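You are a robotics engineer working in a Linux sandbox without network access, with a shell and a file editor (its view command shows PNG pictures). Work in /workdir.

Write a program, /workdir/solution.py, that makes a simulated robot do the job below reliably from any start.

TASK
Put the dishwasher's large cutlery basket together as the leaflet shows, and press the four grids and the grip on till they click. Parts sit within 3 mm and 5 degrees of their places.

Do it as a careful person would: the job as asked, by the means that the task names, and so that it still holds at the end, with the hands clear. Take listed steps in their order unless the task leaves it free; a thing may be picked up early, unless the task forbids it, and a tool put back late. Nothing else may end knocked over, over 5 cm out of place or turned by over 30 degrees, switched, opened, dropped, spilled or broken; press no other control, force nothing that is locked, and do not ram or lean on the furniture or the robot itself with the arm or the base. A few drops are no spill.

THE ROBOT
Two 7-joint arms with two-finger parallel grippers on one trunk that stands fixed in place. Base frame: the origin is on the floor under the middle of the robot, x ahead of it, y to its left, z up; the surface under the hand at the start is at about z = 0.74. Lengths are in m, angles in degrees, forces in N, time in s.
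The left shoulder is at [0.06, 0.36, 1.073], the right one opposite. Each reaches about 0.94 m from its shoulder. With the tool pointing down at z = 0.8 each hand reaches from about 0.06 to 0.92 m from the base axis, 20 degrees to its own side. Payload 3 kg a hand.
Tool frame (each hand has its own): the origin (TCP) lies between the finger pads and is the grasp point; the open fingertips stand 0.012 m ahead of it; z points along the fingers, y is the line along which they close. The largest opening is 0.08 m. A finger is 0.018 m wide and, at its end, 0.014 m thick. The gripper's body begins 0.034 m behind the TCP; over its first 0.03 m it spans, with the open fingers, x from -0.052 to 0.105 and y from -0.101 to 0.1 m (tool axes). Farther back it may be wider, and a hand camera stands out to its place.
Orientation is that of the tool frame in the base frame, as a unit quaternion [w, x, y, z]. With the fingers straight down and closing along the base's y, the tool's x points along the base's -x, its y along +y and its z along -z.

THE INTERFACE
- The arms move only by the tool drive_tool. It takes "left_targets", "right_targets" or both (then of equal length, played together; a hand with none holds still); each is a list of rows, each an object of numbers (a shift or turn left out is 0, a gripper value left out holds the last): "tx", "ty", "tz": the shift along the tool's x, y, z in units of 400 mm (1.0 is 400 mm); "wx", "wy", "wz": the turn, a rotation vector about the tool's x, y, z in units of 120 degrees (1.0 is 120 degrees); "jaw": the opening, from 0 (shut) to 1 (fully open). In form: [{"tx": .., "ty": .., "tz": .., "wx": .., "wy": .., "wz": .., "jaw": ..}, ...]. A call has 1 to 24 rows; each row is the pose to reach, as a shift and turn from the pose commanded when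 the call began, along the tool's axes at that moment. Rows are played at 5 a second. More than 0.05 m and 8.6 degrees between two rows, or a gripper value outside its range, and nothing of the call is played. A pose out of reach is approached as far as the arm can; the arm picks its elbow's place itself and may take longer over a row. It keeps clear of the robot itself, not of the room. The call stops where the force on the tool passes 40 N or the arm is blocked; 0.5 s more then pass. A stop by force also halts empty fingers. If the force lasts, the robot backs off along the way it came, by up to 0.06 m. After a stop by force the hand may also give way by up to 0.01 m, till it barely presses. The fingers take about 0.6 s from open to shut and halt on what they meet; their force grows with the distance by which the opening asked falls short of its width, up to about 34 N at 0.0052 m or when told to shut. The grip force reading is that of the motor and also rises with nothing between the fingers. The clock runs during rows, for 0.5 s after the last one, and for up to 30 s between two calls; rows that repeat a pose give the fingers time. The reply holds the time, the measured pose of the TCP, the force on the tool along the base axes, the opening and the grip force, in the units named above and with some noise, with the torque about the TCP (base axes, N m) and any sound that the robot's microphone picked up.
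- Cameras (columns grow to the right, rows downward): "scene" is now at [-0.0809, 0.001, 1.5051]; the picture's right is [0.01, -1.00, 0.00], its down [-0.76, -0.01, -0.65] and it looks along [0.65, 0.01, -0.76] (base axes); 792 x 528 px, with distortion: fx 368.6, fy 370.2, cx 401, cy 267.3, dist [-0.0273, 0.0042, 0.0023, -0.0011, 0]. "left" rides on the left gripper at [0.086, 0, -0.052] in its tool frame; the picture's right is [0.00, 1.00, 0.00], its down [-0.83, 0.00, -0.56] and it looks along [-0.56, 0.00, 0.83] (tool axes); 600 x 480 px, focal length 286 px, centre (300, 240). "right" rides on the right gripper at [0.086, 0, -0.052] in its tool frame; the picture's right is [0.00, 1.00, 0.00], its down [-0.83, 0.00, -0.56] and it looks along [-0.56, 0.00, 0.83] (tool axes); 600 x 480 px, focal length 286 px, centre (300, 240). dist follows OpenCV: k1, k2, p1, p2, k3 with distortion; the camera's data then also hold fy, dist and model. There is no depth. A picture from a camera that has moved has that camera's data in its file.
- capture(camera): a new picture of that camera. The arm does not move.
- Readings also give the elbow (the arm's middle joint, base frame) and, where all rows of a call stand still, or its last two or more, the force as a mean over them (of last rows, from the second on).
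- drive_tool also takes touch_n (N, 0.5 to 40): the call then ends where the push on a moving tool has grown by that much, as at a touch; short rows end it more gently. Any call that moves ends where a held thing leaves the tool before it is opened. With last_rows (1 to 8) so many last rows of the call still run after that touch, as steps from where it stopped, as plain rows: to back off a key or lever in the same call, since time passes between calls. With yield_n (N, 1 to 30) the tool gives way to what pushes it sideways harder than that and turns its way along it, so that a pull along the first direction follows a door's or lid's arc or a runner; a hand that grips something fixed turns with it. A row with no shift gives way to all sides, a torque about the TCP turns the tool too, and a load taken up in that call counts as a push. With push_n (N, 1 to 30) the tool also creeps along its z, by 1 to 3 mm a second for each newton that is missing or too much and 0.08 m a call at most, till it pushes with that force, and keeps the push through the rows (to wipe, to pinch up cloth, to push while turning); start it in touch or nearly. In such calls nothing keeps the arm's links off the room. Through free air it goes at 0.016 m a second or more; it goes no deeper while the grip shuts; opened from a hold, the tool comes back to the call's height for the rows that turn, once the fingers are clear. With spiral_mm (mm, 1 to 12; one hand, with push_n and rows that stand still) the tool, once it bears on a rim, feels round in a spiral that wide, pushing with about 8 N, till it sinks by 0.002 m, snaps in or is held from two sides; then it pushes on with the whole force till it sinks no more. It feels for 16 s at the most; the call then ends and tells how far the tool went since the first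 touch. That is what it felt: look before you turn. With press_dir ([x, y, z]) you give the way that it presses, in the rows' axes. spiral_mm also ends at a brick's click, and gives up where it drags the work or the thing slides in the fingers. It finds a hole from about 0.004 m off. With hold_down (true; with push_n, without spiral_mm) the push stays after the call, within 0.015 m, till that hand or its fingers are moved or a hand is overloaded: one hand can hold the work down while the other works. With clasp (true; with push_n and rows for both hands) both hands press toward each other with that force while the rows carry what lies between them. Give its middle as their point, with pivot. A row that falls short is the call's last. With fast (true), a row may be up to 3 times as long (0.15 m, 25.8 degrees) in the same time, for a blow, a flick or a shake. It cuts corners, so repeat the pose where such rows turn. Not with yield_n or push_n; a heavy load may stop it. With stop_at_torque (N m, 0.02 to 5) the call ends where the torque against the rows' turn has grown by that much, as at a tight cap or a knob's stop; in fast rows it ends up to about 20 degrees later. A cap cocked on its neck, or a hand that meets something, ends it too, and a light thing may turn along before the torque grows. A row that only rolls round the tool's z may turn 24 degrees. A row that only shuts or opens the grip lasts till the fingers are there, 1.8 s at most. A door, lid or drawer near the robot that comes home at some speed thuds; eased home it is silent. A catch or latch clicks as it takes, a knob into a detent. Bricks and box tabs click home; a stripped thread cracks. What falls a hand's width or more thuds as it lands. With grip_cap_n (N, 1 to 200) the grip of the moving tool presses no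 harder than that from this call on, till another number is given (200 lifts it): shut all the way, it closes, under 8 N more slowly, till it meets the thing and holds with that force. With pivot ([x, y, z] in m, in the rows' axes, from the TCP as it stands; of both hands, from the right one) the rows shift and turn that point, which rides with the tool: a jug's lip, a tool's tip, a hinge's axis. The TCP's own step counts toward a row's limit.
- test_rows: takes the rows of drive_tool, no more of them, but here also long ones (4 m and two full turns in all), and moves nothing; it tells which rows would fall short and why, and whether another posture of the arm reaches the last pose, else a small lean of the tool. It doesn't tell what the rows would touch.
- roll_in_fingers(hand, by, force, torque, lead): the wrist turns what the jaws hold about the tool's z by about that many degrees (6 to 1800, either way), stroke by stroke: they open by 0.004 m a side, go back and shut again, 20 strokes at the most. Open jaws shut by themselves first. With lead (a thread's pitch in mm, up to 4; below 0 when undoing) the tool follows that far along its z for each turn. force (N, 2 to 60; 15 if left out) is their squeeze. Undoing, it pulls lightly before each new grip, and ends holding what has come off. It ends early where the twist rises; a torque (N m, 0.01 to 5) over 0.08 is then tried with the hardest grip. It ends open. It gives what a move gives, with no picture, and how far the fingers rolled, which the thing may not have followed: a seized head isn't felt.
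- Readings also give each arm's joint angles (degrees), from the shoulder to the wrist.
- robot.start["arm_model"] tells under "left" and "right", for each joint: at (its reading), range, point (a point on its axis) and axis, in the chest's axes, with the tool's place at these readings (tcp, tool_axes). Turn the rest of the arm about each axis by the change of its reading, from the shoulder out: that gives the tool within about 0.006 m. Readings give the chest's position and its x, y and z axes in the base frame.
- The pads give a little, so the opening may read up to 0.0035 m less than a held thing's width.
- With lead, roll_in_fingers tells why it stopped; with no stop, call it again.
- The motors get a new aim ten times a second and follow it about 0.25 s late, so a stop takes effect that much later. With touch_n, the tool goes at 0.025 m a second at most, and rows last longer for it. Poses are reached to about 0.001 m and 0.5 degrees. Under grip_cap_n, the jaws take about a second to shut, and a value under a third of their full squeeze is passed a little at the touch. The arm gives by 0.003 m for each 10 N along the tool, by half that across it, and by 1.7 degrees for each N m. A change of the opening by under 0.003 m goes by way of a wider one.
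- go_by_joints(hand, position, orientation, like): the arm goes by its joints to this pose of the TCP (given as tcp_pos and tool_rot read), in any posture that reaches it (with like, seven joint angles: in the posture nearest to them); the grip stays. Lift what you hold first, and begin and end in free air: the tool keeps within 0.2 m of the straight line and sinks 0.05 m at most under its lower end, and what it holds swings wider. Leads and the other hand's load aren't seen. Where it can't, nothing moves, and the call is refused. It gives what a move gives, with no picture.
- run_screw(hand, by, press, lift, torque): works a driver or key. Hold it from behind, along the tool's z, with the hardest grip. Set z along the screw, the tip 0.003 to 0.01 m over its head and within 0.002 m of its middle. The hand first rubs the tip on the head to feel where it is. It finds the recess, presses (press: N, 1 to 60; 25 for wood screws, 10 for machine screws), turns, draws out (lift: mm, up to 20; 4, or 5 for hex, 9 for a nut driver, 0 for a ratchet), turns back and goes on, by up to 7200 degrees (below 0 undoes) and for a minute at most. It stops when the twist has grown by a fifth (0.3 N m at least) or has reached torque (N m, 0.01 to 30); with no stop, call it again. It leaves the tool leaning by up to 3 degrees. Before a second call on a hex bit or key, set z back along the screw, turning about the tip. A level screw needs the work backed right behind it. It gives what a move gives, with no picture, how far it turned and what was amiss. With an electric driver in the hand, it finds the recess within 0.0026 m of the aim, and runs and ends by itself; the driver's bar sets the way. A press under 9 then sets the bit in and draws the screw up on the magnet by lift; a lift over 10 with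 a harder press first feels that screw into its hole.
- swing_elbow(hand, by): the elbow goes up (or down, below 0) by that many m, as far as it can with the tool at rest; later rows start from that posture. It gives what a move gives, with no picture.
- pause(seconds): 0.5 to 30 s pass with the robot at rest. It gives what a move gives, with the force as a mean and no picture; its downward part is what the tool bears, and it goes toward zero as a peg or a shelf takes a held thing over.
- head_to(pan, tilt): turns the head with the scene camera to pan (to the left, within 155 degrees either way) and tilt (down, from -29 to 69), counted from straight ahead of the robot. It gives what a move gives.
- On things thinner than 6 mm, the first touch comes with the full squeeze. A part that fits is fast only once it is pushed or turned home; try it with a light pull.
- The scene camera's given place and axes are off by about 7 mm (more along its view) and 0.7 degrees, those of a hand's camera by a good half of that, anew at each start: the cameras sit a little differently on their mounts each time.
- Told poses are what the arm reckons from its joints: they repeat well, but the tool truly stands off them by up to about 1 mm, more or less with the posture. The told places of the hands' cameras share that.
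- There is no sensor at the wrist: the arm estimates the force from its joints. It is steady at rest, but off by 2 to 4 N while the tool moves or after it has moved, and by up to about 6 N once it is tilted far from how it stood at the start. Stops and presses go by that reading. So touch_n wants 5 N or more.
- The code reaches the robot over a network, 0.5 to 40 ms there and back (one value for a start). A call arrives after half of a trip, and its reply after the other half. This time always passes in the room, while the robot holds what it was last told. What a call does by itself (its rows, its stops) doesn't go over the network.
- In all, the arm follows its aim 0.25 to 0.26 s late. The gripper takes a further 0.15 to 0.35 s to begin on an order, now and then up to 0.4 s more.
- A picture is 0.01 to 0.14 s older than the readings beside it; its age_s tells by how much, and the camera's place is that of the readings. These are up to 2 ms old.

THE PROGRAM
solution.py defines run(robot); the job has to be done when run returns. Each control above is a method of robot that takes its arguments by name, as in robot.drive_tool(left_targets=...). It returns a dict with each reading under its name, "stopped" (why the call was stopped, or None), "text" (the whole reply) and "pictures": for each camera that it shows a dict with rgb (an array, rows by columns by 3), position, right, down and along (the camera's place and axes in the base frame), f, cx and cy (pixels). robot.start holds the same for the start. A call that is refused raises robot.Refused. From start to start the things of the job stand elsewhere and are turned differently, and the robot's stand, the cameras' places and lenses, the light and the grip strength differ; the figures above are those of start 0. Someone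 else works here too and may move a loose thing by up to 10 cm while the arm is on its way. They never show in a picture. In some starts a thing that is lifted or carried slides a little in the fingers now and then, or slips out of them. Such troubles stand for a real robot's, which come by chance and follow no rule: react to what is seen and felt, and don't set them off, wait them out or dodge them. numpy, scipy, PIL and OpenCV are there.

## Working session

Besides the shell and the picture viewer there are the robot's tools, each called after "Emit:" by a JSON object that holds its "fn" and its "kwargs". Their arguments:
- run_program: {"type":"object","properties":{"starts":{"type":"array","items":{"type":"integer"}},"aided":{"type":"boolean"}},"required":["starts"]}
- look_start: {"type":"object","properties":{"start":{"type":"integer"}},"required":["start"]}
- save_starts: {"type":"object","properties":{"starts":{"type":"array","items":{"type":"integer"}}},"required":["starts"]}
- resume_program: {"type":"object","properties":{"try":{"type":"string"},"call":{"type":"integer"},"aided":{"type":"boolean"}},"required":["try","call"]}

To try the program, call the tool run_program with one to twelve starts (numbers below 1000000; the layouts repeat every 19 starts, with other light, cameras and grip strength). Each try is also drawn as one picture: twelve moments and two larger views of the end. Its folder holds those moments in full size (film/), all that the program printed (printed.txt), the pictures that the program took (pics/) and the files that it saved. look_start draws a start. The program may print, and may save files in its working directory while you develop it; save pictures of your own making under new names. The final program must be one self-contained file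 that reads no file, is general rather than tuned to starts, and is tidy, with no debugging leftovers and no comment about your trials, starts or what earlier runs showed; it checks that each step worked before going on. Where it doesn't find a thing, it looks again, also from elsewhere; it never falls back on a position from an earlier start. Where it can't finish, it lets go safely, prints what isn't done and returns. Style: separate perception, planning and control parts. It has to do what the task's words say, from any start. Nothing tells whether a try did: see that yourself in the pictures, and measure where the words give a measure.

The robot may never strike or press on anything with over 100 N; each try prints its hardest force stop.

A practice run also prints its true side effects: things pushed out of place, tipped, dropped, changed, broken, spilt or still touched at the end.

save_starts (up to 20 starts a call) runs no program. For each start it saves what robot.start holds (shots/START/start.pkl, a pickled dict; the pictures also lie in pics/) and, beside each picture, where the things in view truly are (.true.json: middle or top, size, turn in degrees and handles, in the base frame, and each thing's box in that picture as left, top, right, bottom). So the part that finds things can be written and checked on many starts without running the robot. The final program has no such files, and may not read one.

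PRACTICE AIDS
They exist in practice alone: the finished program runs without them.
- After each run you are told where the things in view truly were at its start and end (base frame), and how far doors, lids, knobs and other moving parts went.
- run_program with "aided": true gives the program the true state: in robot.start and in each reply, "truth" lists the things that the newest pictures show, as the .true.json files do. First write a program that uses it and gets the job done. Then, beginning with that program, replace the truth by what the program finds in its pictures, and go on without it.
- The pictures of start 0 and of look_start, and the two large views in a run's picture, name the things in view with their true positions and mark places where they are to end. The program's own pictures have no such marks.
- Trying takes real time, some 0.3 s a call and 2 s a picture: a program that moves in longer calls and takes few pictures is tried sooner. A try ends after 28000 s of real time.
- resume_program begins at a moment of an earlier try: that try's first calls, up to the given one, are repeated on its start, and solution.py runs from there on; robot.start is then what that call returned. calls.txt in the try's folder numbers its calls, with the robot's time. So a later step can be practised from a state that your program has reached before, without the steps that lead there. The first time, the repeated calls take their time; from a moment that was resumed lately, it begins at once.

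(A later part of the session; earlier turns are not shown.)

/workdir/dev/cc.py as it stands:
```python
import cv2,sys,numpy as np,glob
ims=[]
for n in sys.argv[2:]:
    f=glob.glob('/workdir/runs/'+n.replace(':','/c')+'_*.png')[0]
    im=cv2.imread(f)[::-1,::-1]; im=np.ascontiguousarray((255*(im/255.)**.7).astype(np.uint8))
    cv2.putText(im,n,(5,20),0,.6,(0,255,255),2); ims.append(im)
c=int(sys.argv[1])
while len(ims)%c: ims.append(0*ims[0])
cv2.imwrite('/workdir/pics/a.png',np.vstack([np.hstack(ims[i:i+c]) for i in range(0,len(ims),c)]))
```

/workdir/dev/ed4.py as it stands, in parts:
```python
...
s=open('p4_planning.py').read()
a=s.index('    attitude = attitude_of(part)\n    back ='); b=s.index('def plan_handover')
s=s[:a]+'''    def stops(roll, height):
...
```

View /workdir/pics/a.png

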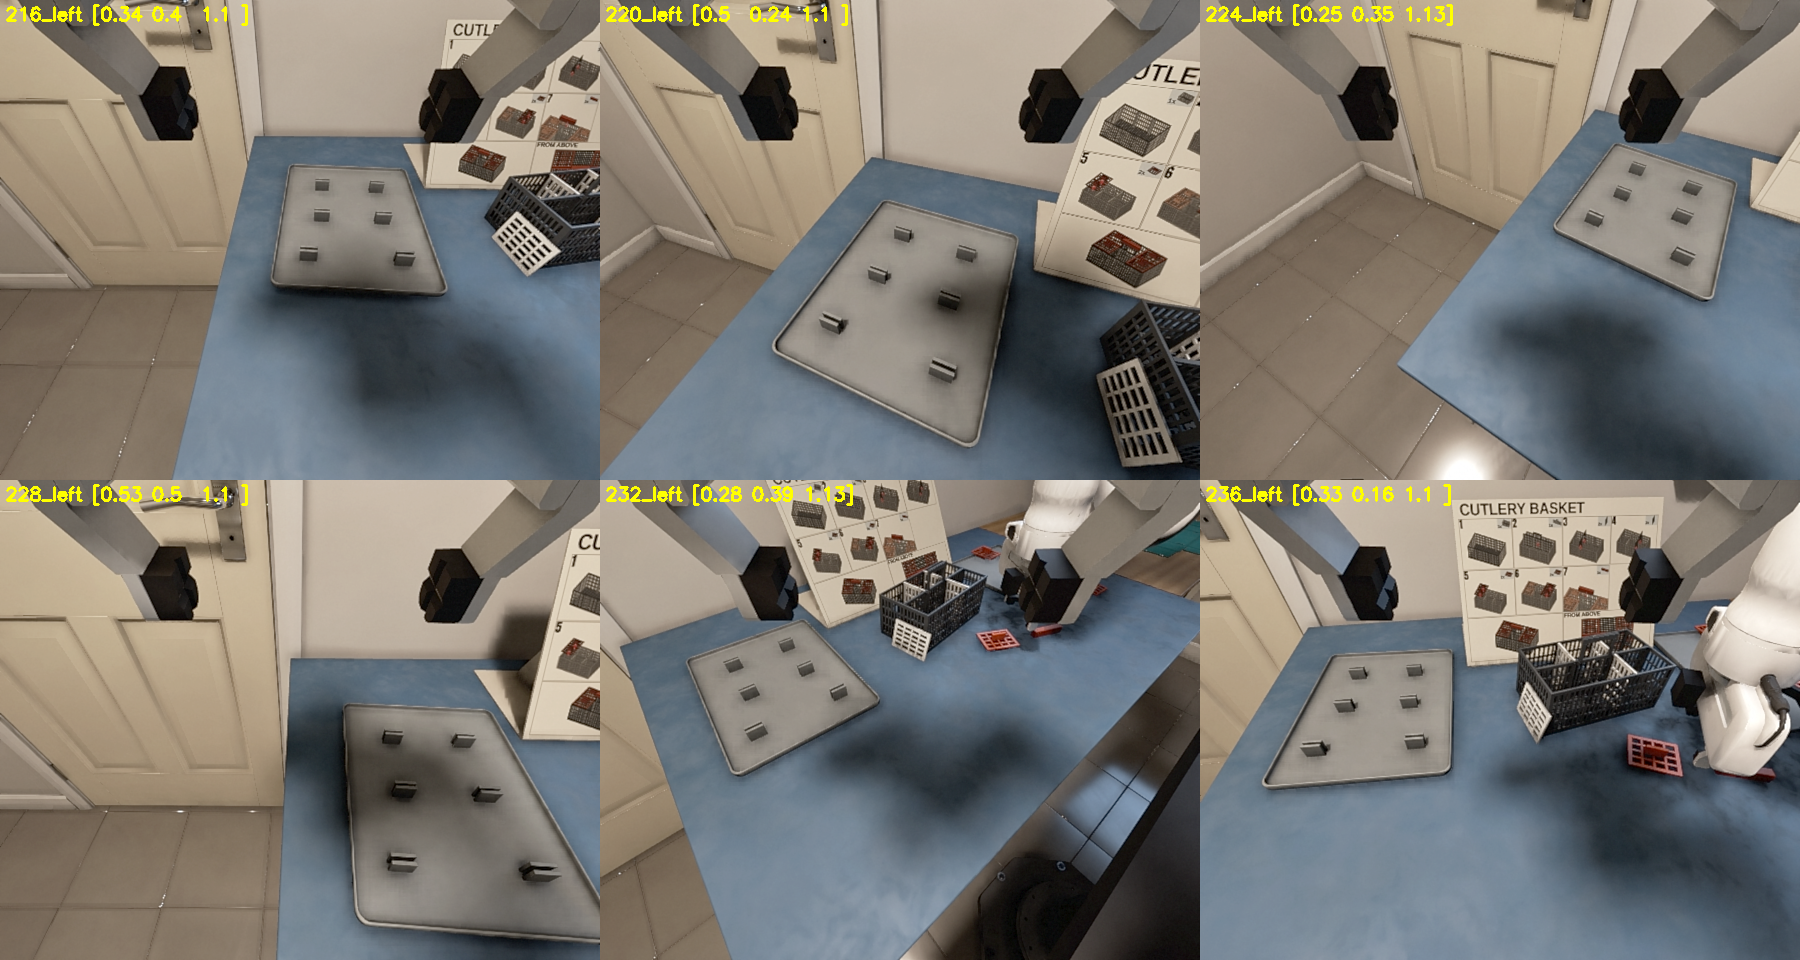

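```bash
cd /workdir/dev; python3 - <<'E'
import cv2,numpy as np
ims=[]
for n in ('085_right','091_left','224_right','227_left','242_right','245_left'):
    im=cv2.imread('/workdir/runs/040_start8/c%s.png'%n)[::-1,::-1]
    im=cv2.resize(im[170:310,210:390],None,fx=3.3,fy=3.3,interpolation=cv2.INTER_CUBIC)
    im=np.ascontiguousarray((255*(im/255.)**.7).astype(np.uint8)); cv2.putText(im,n,(5,20),0,.6,(0,255,255),2); ims.append(im)
cv2.imwrite('/workdir/pics/a.png',np.vstack([np.hstack(ims[i:i+3]) for i in (0,3)]))
E
sed -n 150,245p ../runs/040_start8/log.txt | grep -v "^      track" | cut -c1-170 | head -75
```

```text
  > confirm 0.9s True grip [420.7  -2.1 748. ] yaw 33.9 lean 5.1 err [1.8 0.6 8.9] -0.1
   122 r t=214 n=2 p=[437.4  11.3 808.4] y=34 l=5 F=[ 1. -1.  0.] g=33.9  [-94 -32 141  30  35]
   123 r t=216 n=9 p=[437.   10.3 763.4] y=34 l=5 F=[ 1. -1. -0.] g=33.9 T8 [-97 -38 146  36  32]
   124 r t=217 n=1 p=[437.1  10.3 763.6] y=34 l=5 F=[ 1. -1.  0.] g=14.8  [-97 -38 146  36  32]
   125 r t=218 n=3 p=[437.1  10.5 803.7] y=34 l=5 F=[ 2.  0. -0.] g=14.8  [-94 -33 142  31  35]
FETCHED grip 0.0148
   127 r t=223 n=18 p=[379.8  18.5 786.4] y=90 l=0 F=[-2. -2. -0.] g=14.8  [-92 -30 147  39  25]
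   128 r t=225 n=12 p=[379.8  20.7 763.1] y=90 l=0 F=[-1. -1.  1.] g=14.8 T6 stopped in row 8 (right hand): the force on the tool changed by as much as was asked; the com
   129 r t=226 n=1 p=[379.8  20.6 763.1] y=90 l=0 F=[-1. -0.  0.] g=30.8  [-89 -35 145  49  26]
   130 r t=227 n=3 p=[380.1  20.2 823.2] y=90 l=0 F=[ 1. -1.  0.] g=30.8  [-81 -27 135  40  31]
== overturn grid 105
   132 r t=232 n=21 p=[ 587.9 -223.  1063.5] y=-20 l=10 F=[-1. -2. -1.] g=79.6  [-96   9 114 -18  51]
   133 pic right
  > detect 1.3s grid
        grid [ 545.3 -515.8  740.7] yaw 179.2 lean 6.8 err [-0.2 -0.7 -2.9] 0.2
        grid [ 657.5 -520.4  743.4] yaw 98.5 lean 0.8 err [-0.5  0.8 -0.1] -0.5
        grid [ 552.5 -121.7  741.2] yaw 63.1 lean 1.7 err [0.9 0.5 1.7] 0.1
        grid [ 868.7 -468.7  741.9] yaw 5.7 lean 0.7 err [ 0.6 -1.8 -3.6] 0.7
  >> pick grid [ 552.5 -121.7  741.2] yaw 63.1 lean 1.7 err [0.9 0.5 1.7] 0.1
   135 r t=238 n=19 p=[ 561.1 -166.   920.7] y=100 l=5 F=[ 0. -1. -0.] g=79.6  [-104  -18  126   14   42]
   136 pic right
  > confirm 0.4s True grid [ 552.5 -122.3  738.6] yaw 63.2 lean 0.4 err [ 0.5 -0.3 -0.9] 0.2
   138 r t=242 n=11 p=[ 551.8 -122.6  818.1] y=153 l=41 F=[-0. -2. -0.] g=79.6  [-87 -49 121 -12  -1]
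   139 pic right
  > confirm 0.8s True grid [ 552.5 -122.3  738.4] yaw 63.3 lean 0.4 err [ 0.4 -0.2 -1.1] 0.3
   141 r t=243 n=2 p=[ 552.2 -122.8  801.3] y=153 l=42 F=[-1. -1.  1.] g=79.6  [-88 -52 123 -11  -3]
   142 r t=246 n=9 p=[ 552.8 -121.6  756.9] y=152 l=42 F=[-0. -2. -0.] g=79.6 T8 [-91 -58 128 -10  -6]
   143 r t=247 n=1 p=[ 552.6 -121.5  756.9] y=152 l=41 F=[ 1. -2. -0.] g=73.3  [-92 -58 128 -10  -6]
   144 r t=248 n=3 p=[ 552.3 -121.8  796.6] y=152 l=41 F=[-1.  0. -0.] g=73.3  [-89 -52 124 -12  -3]
   146 r t=254 n=24 p=[497.2  35.3 871.7] y=59 l=39 F=[-2. -2.  1.] g=73.3  [-93 -28 138 114  22]
   147 r t=255 n=1 p=[498.1  34.4 871.5] y=58 l=39 F=[-2. -1.  0.] g=73.3  [-93 -28 138 114  22]
   148 r t=256 n=5 p=[497.5  34.1 830.1] y=58 l=64 F=[-2.  0. -0.] g=73.3  [-95 -36 137 154  52]
   149 r t=257 n=1 p=[497.5  34.2 830.1] y=58 l=64 F=[-2.  0. -0.] g=80.0  [-95 -36 137 154  52]
   150 r t=258 n=3 p=[497.3  34.2 889.6] y=58 l=64 F=[-1.  0. -1.] g=80.0  [-92 -26 132 149  45]
== recover
  >> trace grid [505.8  50.  834.9] yaw -29.8 lean 104.7 err [-52.3 161.5  79.7] 87.2
   152 l t=262 n=13 p=[ 409.9  114.4 1013.6] y=-40 l=0 F=[-1.  0.  1.] g=80.0  [ 14 -17  20   8  52]
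   153 pic left
  > detect 6.9s grid
   155 l t=273 n=12 p=[ 379.2  519.6 1081. ] y=15 l=1 F=[ 0. -2.  1.] g=80.0  [-19 -35  -7  -4  64]
   157 r t=277 n=15 p=[ 499.6 -102.9 1016.4] y=10 l=0 F=[ 1. -1.  1.] g=80.0  [-53 -18  80  22  55]
   158 pic right
  > detect 10.6s grid
   160 l t=294 n=15 p=[ 660.9  182.9 1012.4] y=-80 l=1 F=[0. 0. 1.] g=80.0  [ 8 17  9 -3 59]
   161 pic left
  > detect 8.2s grid
   163 r t=305 n=5 p=[ 399.4  -18.2 1014.9] y=30 l=0 F=[-1. -1.  1.] g=80.0  [-30 -25  72  28  57]
   164 pic right
  > detect 7.0s grid
        grid [438.2  20.4 781.2] yaw 72.5 lean 110.4 err [-5.2 17.5 24.8] -85.5
   166 r t=315 n=7 p=[361.8  21.7 934.2] y=-10 l=5 F=[-0. -2.  2.] g=80.0  [-39 -35  92  43  47]
   167 pic right
  > confirm 1.0s False grid [438.2  20.4 781.2] yaw 72.5 lean 110.4 err [-5.2 17.5 24.8] -85.5
   169 l t=318 n=6 p=[ 539.2  148.4 1014.9] y=-110 l=0 F=[ 0. -1.  0.] g=80.0  [10  0 14  0 52]
   170 pic left
  > detect 5.1s grid
   172 l t=330 n=18 p=[ 379.1  519.8 1081.2] y=15 l=0 F=[ 1. -1. -0.] g=80.0  [-27 -35   1   0  64]
   174 r t=335 n=22 p=[801.2 -65.9 999.3] y=130 l=20 F=[-1. -2.  1.] g=80.0  [-133  -59  136   18   72]
   175 pic right
  > detect 6.8s grid
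   177 r t=346 n=9 p=[ 744.7 -319.9 1016.1] y=100 l=0 F=[-0.  0.  0.] g=80.0  [-139  -36  131   29   69]
   178 pic right
  > detect 5.1s grid
== overturn grip -68
  >> pick grip [380.    1.2 746.5] yaw 90.2 lean 0.1 err [-0.   2.2  7.5] 0.2
   180 l t=359 n=23 p=[407.8  35.1 923.5] y=-130 l=5 F=[ 0. -0.  2.] g=80.0  [23  2 21 -9 38]
   181 pic left
  > confirm 0.3s True grip [380.9   1.3 743. ] yaw 88.9 lean 6.0 err [0.2 1.7 4. ] -1.1
   183 l t=362 n=9 p=[379.3  -0.4 821.8] y=-181 l=11 F=[ 0. -1. -0.] g=80.0  [20 21 26 -9 37]
   184 pic left
  > confirm 0.6s True grip [379.6  -0.5 738.9] yaw 90.1 lean 7.1 err [-1.4  0.5 -0.2] 0.1
   186 l t=364 n=2 p=[378.   -0.4 801.9] y=-180 l=7 F=[-0. -1.  0.] g=80.0  [ 20  23  25 -10  27]
   187 l t=366 n=9 p=[377.2  -0.5 756.8] y=-180 l=7 F=[-1. -1.  0.] g=80.0 T8 [ 24  30  21 -15  23]
   188 l t=367 n=1 p=[377.2  -0.5 756.8] y=-180 l=7 F=[-1. -1.  0.] g=71.8  [ 24  30  21 -15  23]
   189 l t=368 n=3 p=[377.   -0.  796.6] y=-180 l=7 F=[-0.  1. -1.] g=71.8  [ 20  24  25 -11  27]
```

View /workdir/pics/a.png

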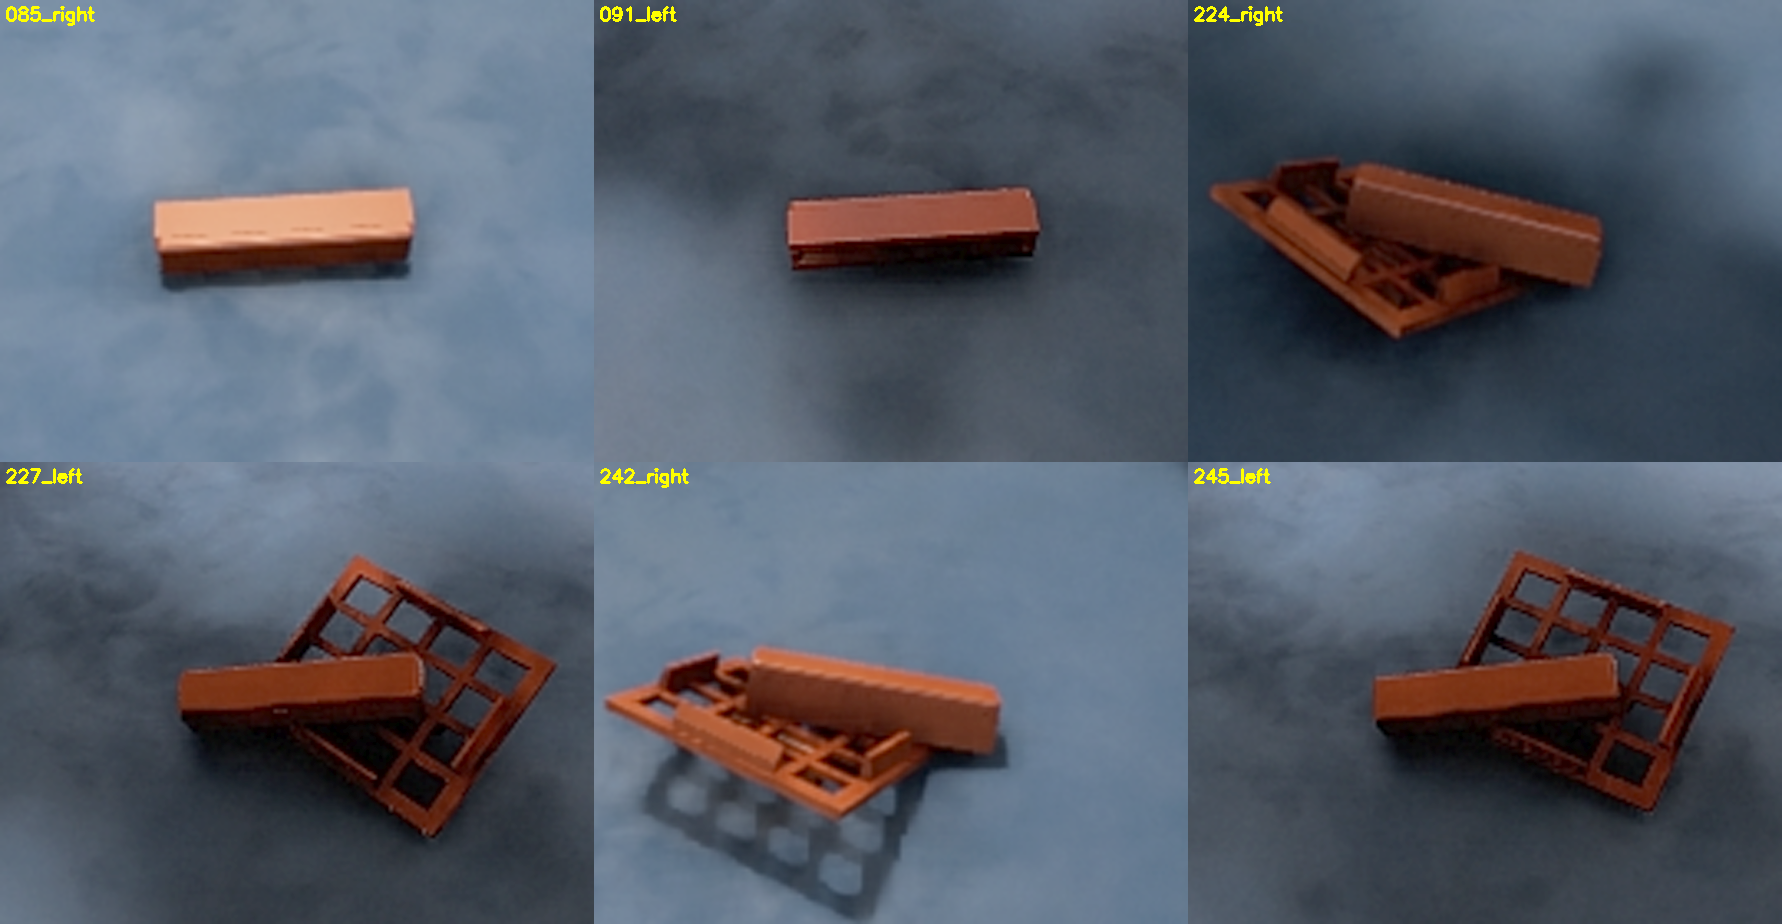

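```bash
cd /workdir/dev; python3 cc.py 3 040_start8:153 040_start8:158 040_start8:161 040_start8:164 040_start8:167 040_start8:170; cat tools.py | head -80; ls ../runs/040_start8/*.pkl | xargs -n1 basename | tr '\n' ' '; cat t_d2.py
```

```text
import pickle,glob,sys,os,time
_d=os.path.dirname(os.path.abspath(__file__))
for _f in sorted(glob.glob(_d+'/p[0-9]_*.py')): exec(compile(open(_f).read(),_f,'exec'))
np.set_printoptions(precision=2,suppress=True,linewidth=170)
def load(f): return pickle.load(open(f,'rb'))
def vec(T): return to_vector(T)/spread(1,1)
def overlay(outlines,pic,sc=3,gam=0.6,crop=True,pad=15):
    im=(255*(pic.rgb[...,::-1]/255.)**gam).astype(np.uint8)
    im=cv2.resize(im,None,fx=sc,fy=sc,interpolation=cv2.INTER_CUBIC); allp=[]
    for o in outlines:
        if o.picture is not pic: continue
        o.locate(); m=o.left_over if hasattr(o,'left_over') else np.zeros(len(o.index)); w=getattr(o,'weights',np.ones(len(m)))
        for p,mm,ww in zip(o.pixels[o.room>0],m[o.room>0],w[o.room>0]):
            c=(0,255,0) if abs(mm)<0.6 and ww>0.2 else ((0,0,255) if ww>0.2 else (255,128,0))
            q=((p+0.5)*sc-0.5)*16
            cv2.circle(im,(int(q[0]),int(q[1])),16,c,-1,cv2.LINE_AA,4)
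        allp.append(o.pixels)
    if crop and allp and len(np.concatenate(allp)):
        a=np.concatenate(allp); lo=np.maximum((a.min(0)-pad)*sc,0).astype(int); hi=((a.max(0)+pad)*sc).astype(int)
        im=im[lo[1]:hi[1],lo[0]:hi[0]]
    return np.ascontiguousarray(im[::-1,::-1])
def tile(ims,cols,out=None):
    rows=[]
    for i in range(0,len(ims),cols):
        r=ims[i:i+cols]; h=max(a.shape[0] for a in r)
        rows.append(np.hstack([np.pad(a,((0,h-a.shape[0]),(0,4),(0,0))) for a in r]))
    w=max(a.shape[1] for a in rows)
    m=np.vstack([np.pad(a,((0,4),(0,w-a.shape[1]),(0,0))) for a in rows])
    if out: cv2.imwrite('/workdir/pics/'+out+'.png',m)
    return m
def rect(pic,T,u,v,w,ur,vr,ppm=8,gam=0.6,tick=10):
    """rectify onto the plane: axis u horizontally, v vertically (up), third coordinate w (mm)"""
    U=np.arange(ur[0],ur[1],1/ppm);V=np.arange(vr[1],vr[0],-1/ppm)
    P=np.full((len(V),len(U),3),float(w));P[...,u]=U[None];P[...,v]=V[:,None]
    px=pic.project(apply(T,P.reshape(-1,3)*MM))[0].reshape(len(V),len(U),2)
    raw=sample(pic.rgb.astype(np.float32),px).clip(0,255)
    im=np.ascontiguousarray((255*(raw[...,::-1]/255.)**gam).astype(np.uint8))
    for a in range(int(np.ceil(ur[0])),int(ur[1])+1):
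        x=int(round((a-ur[0])*ppm)); cv2.line(im,(x,0),(x,12 if a%5==0 else 5),(0,255,255),1)
        if a%tick==0: cv2.putText(im,str(a),(x-8,24),0,0.4,(0,255,255),1)
    for a in range(int(np.ceil(vr[0])),int(vr[1])+1):
        y=int(round((vr[1]-a)*ppm)); cv2.line(im,(0,y),(12 if a%5==0 else 5,y),(0,255,255),1)
        if a%tick==0: cv2.putText(im,str(a),(14,y+4),0,0.4,(0,255,255),1)
    return im
def edges_along(pic,T,a,b,avg,n=9,thr=3,tone='white'):
    """edges met on the segment a..b (mm), averaged over +-avg"""
    a,b,avg=map(lambda q:np.array(q,float),(a,b,avg)); L=np.linalg.norm(b-a); s=np.arange(0,L,0.05)
    P=a+s[None,:,None]*(b-a)/L+np.linspace(-1,1,n)[:,None,None]*avg
    px=pic.project(apply(T,P.reshape(-1,3)*MM))[0].reshape(n,len(s),2)
    from scipy.ndimage import gaussian_filter1d
    from scipy.signal import find_peaks
    pr=sample(pic.layer(tone),px).mean(0)[:,None]; g=gaussian_filter1d(pr,4,axis=0,order=1)*20
    m=np.sqrt((g**2).mean(1)); k=int(np.argmax(abs(b-a)))
    return ' '.join('%.2f%s'%(a[k]+s[i]*(b-a)[k]/L,'+' if g[i].sum()>0 else '-') for i in find_peaks(m,height=thr,prominence=thr/2)[0])

def tune(make,par,steps,pics,bodies,others=(),rounds=2):
    def loss(par):
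        S=make(**par); bs=[Body(S,b.pose,b.sigma) for b in bodies]
        outs=fit(pics,bs+list(others),(2,1.5))
        r=np.concatenate([o.left_over[o.weights>0.2] for o in outs])
        return np.mean(r**2/(r**2+0.3**2)),bs
    best,bs=loss(par); print('start',round(best,4))
    for r in range(rounds):
        for k in steps:
            for sg in (1,-1):
                while True:
                    q=dict(par); q[k]=round(q[k]+sg*steps[k],3); l,b2=loss(q)
                    if l<best-1e-4: best,par,bodies=l,q,b2
                    else: break
        print(round(best,4),par)
    return par
def rundir(i): return '/workdir/runs/%s_start%d/'%('010' if i<12 else '011',i)
def survey_pic(i,n):
    d=load(rundir(i)+n+'.pkl'); p=Picture(d['pic'],Estimate(np.eye(4)),[Body(fingers(.08),Estimate(d['pose']))]); p.truth=d['truth']; return p
def truths(i):
    out={}
    for n in ('r0','l0','l1','r1'):
        for o in load(rundir(i)+n+'.pkl')['truth']:
            if 'yaw' in o: out[o['name'],tuple(o['centre'])]=o
    return list(out.values())
s005_detect_leaflet.pkl s005_measure_leaflet.pkl s008_measure_basket.pkl s020_calibrate.pkl s034_calibrate.pkl s034_measure_leaflet.pkl s037_detect_grip.pkl s040_confirm.pkl s046_confirm.pkl s061_confirm.pkl s064_confirm.pkl s079_detect_grip.pkl s082_confirm.pkl s091_find_slot.pkl s096_confirm.pkl s099_confirm.pkl s112_find_slot.pkl s117_confirm.pkl s120_confirm.pkl s133_detect_grid.pkl s136_confirm.pkl s139_confirm.pkl s153_detect_grid.pkl s158_detect_grid.pkl s161_detect_grid.pkl s164_detect_grid.pkl s167_confirm.pkl s170_detect_grid.pkl s175_detect_grid.pkl s178_detect_grid.pkl s181_confirm.pkl s184_confirm.pkl s200_detect_grip.pkl s203_confirm.pkl s206_confirm.pkl s209_detect_grip.pkl s212_confirm.pkl s215_detect_grip.pkl s221_confirm.pkl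 s227_find_slot.pkl s232_confirm.pkl s235_confirm.pkl s245_find_slot.pkl s250_confirm.pkl s253_confirm.pkl truth005.pkl truth008.pkl truth011.pkl truth014.pkl truth017.pkl truth020.pkl truth023.pkl truth028.pkl truth031.pkl truth034.pkl truth037.pkl truth040.pkl truth046.pkl truth061.pkl truth064.pkl truth079.pkl truth082.pkl truth085.pkl truth091.pkl truth096.pkl truth099.pkl truth106.pkl truth112.pkl truth117.pkl truth120.pkl truth133.pkl truth136.pkl truth139.pkl truth153.pkl truth158.pkl truth161.pkl truth164.pkl truth167.pkl truth170.pkl truth175.pkl truth178.pkl truth181.pkl truth184.pkl truth200.pkl truth203.pkl truth206.pkl truth209.pkl truth212.pkl truth215.pkl truth221.pkl truth224.pkl truth227.pkl truth232.pkl truth235.pkl truth242.pkl truth245.pkl truth250.pkl truth253.pkl exec(open('/workdir/dev/offl.py').read())
VERB[0]=False
def d(t): return '%s %s yaw %.0f lean %.0f'%(t.kind.name,np.round(t.middle*1000),yaw_of(t.pose),lean_of(t.pose))
def det(S,p,k,n):
    S.dropped.add(k); t=time.time(); r=S.detect(p,k); print(n,'%.0fs'%(time.time()-t),[d(x) for x in r],flush=True); return r
def tool(s,T): return '%s %s yaw %.0f lean %.0f'%(s,np.round(T[:3,3]*1000),heading(s,T)[0],lean_of(T@DOWN))
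def right(S,part):
    t=time.time(); c=S.cloud(part); st=plan_righting(part,c)
    if not st: print('none'); return
    e,side,g=plan_transfer(part,st,c,SIDES,lying_grasps(part)); goal=plan_setting(side,part.kind,g.hold,st,c)[1]
    print('%.1fs'%(time.time()-t),round(e),g.width,tool(side,part.pose@g.hold),'->',tool(side,goal@g.hold),d(Thing(part.kind,goal)))
    return Thing(part.kind,goal)
if sys.argv[1]=='a':
    R=Run('039_start134'); S=R.scene(9); S.measure_leaflet([R.pic('009_right')[0]])
    r=det(S,R.pic('321_right')[0],GRIP,''); p=right(S,r[0]); p and right(S,p)
    _,S,p,k=snap('022_start1/s353'); r=det(S,p,k,''); right(S,r[0])
    _,S,p,k=snap('022_start12/s086'); r=det(S,p,k,''); print(d(S.basket))
    for x in r: print(plan_handover(x,S.goals(STEPS[1][1]),S.cloud(x))[:2])
else:
    R=Run('039_start141'); S=R.scene(4); S.measure_leaflet([R.pic('244_right')[0]]); print(d(S.basket))
    r=det(S,R.pic('220_left')[0],DIVIDER,''); S.loose+=r; s=plan_shove(r[0],S); print(tool(*s[:2]),tool(s[0],s[2]))
```

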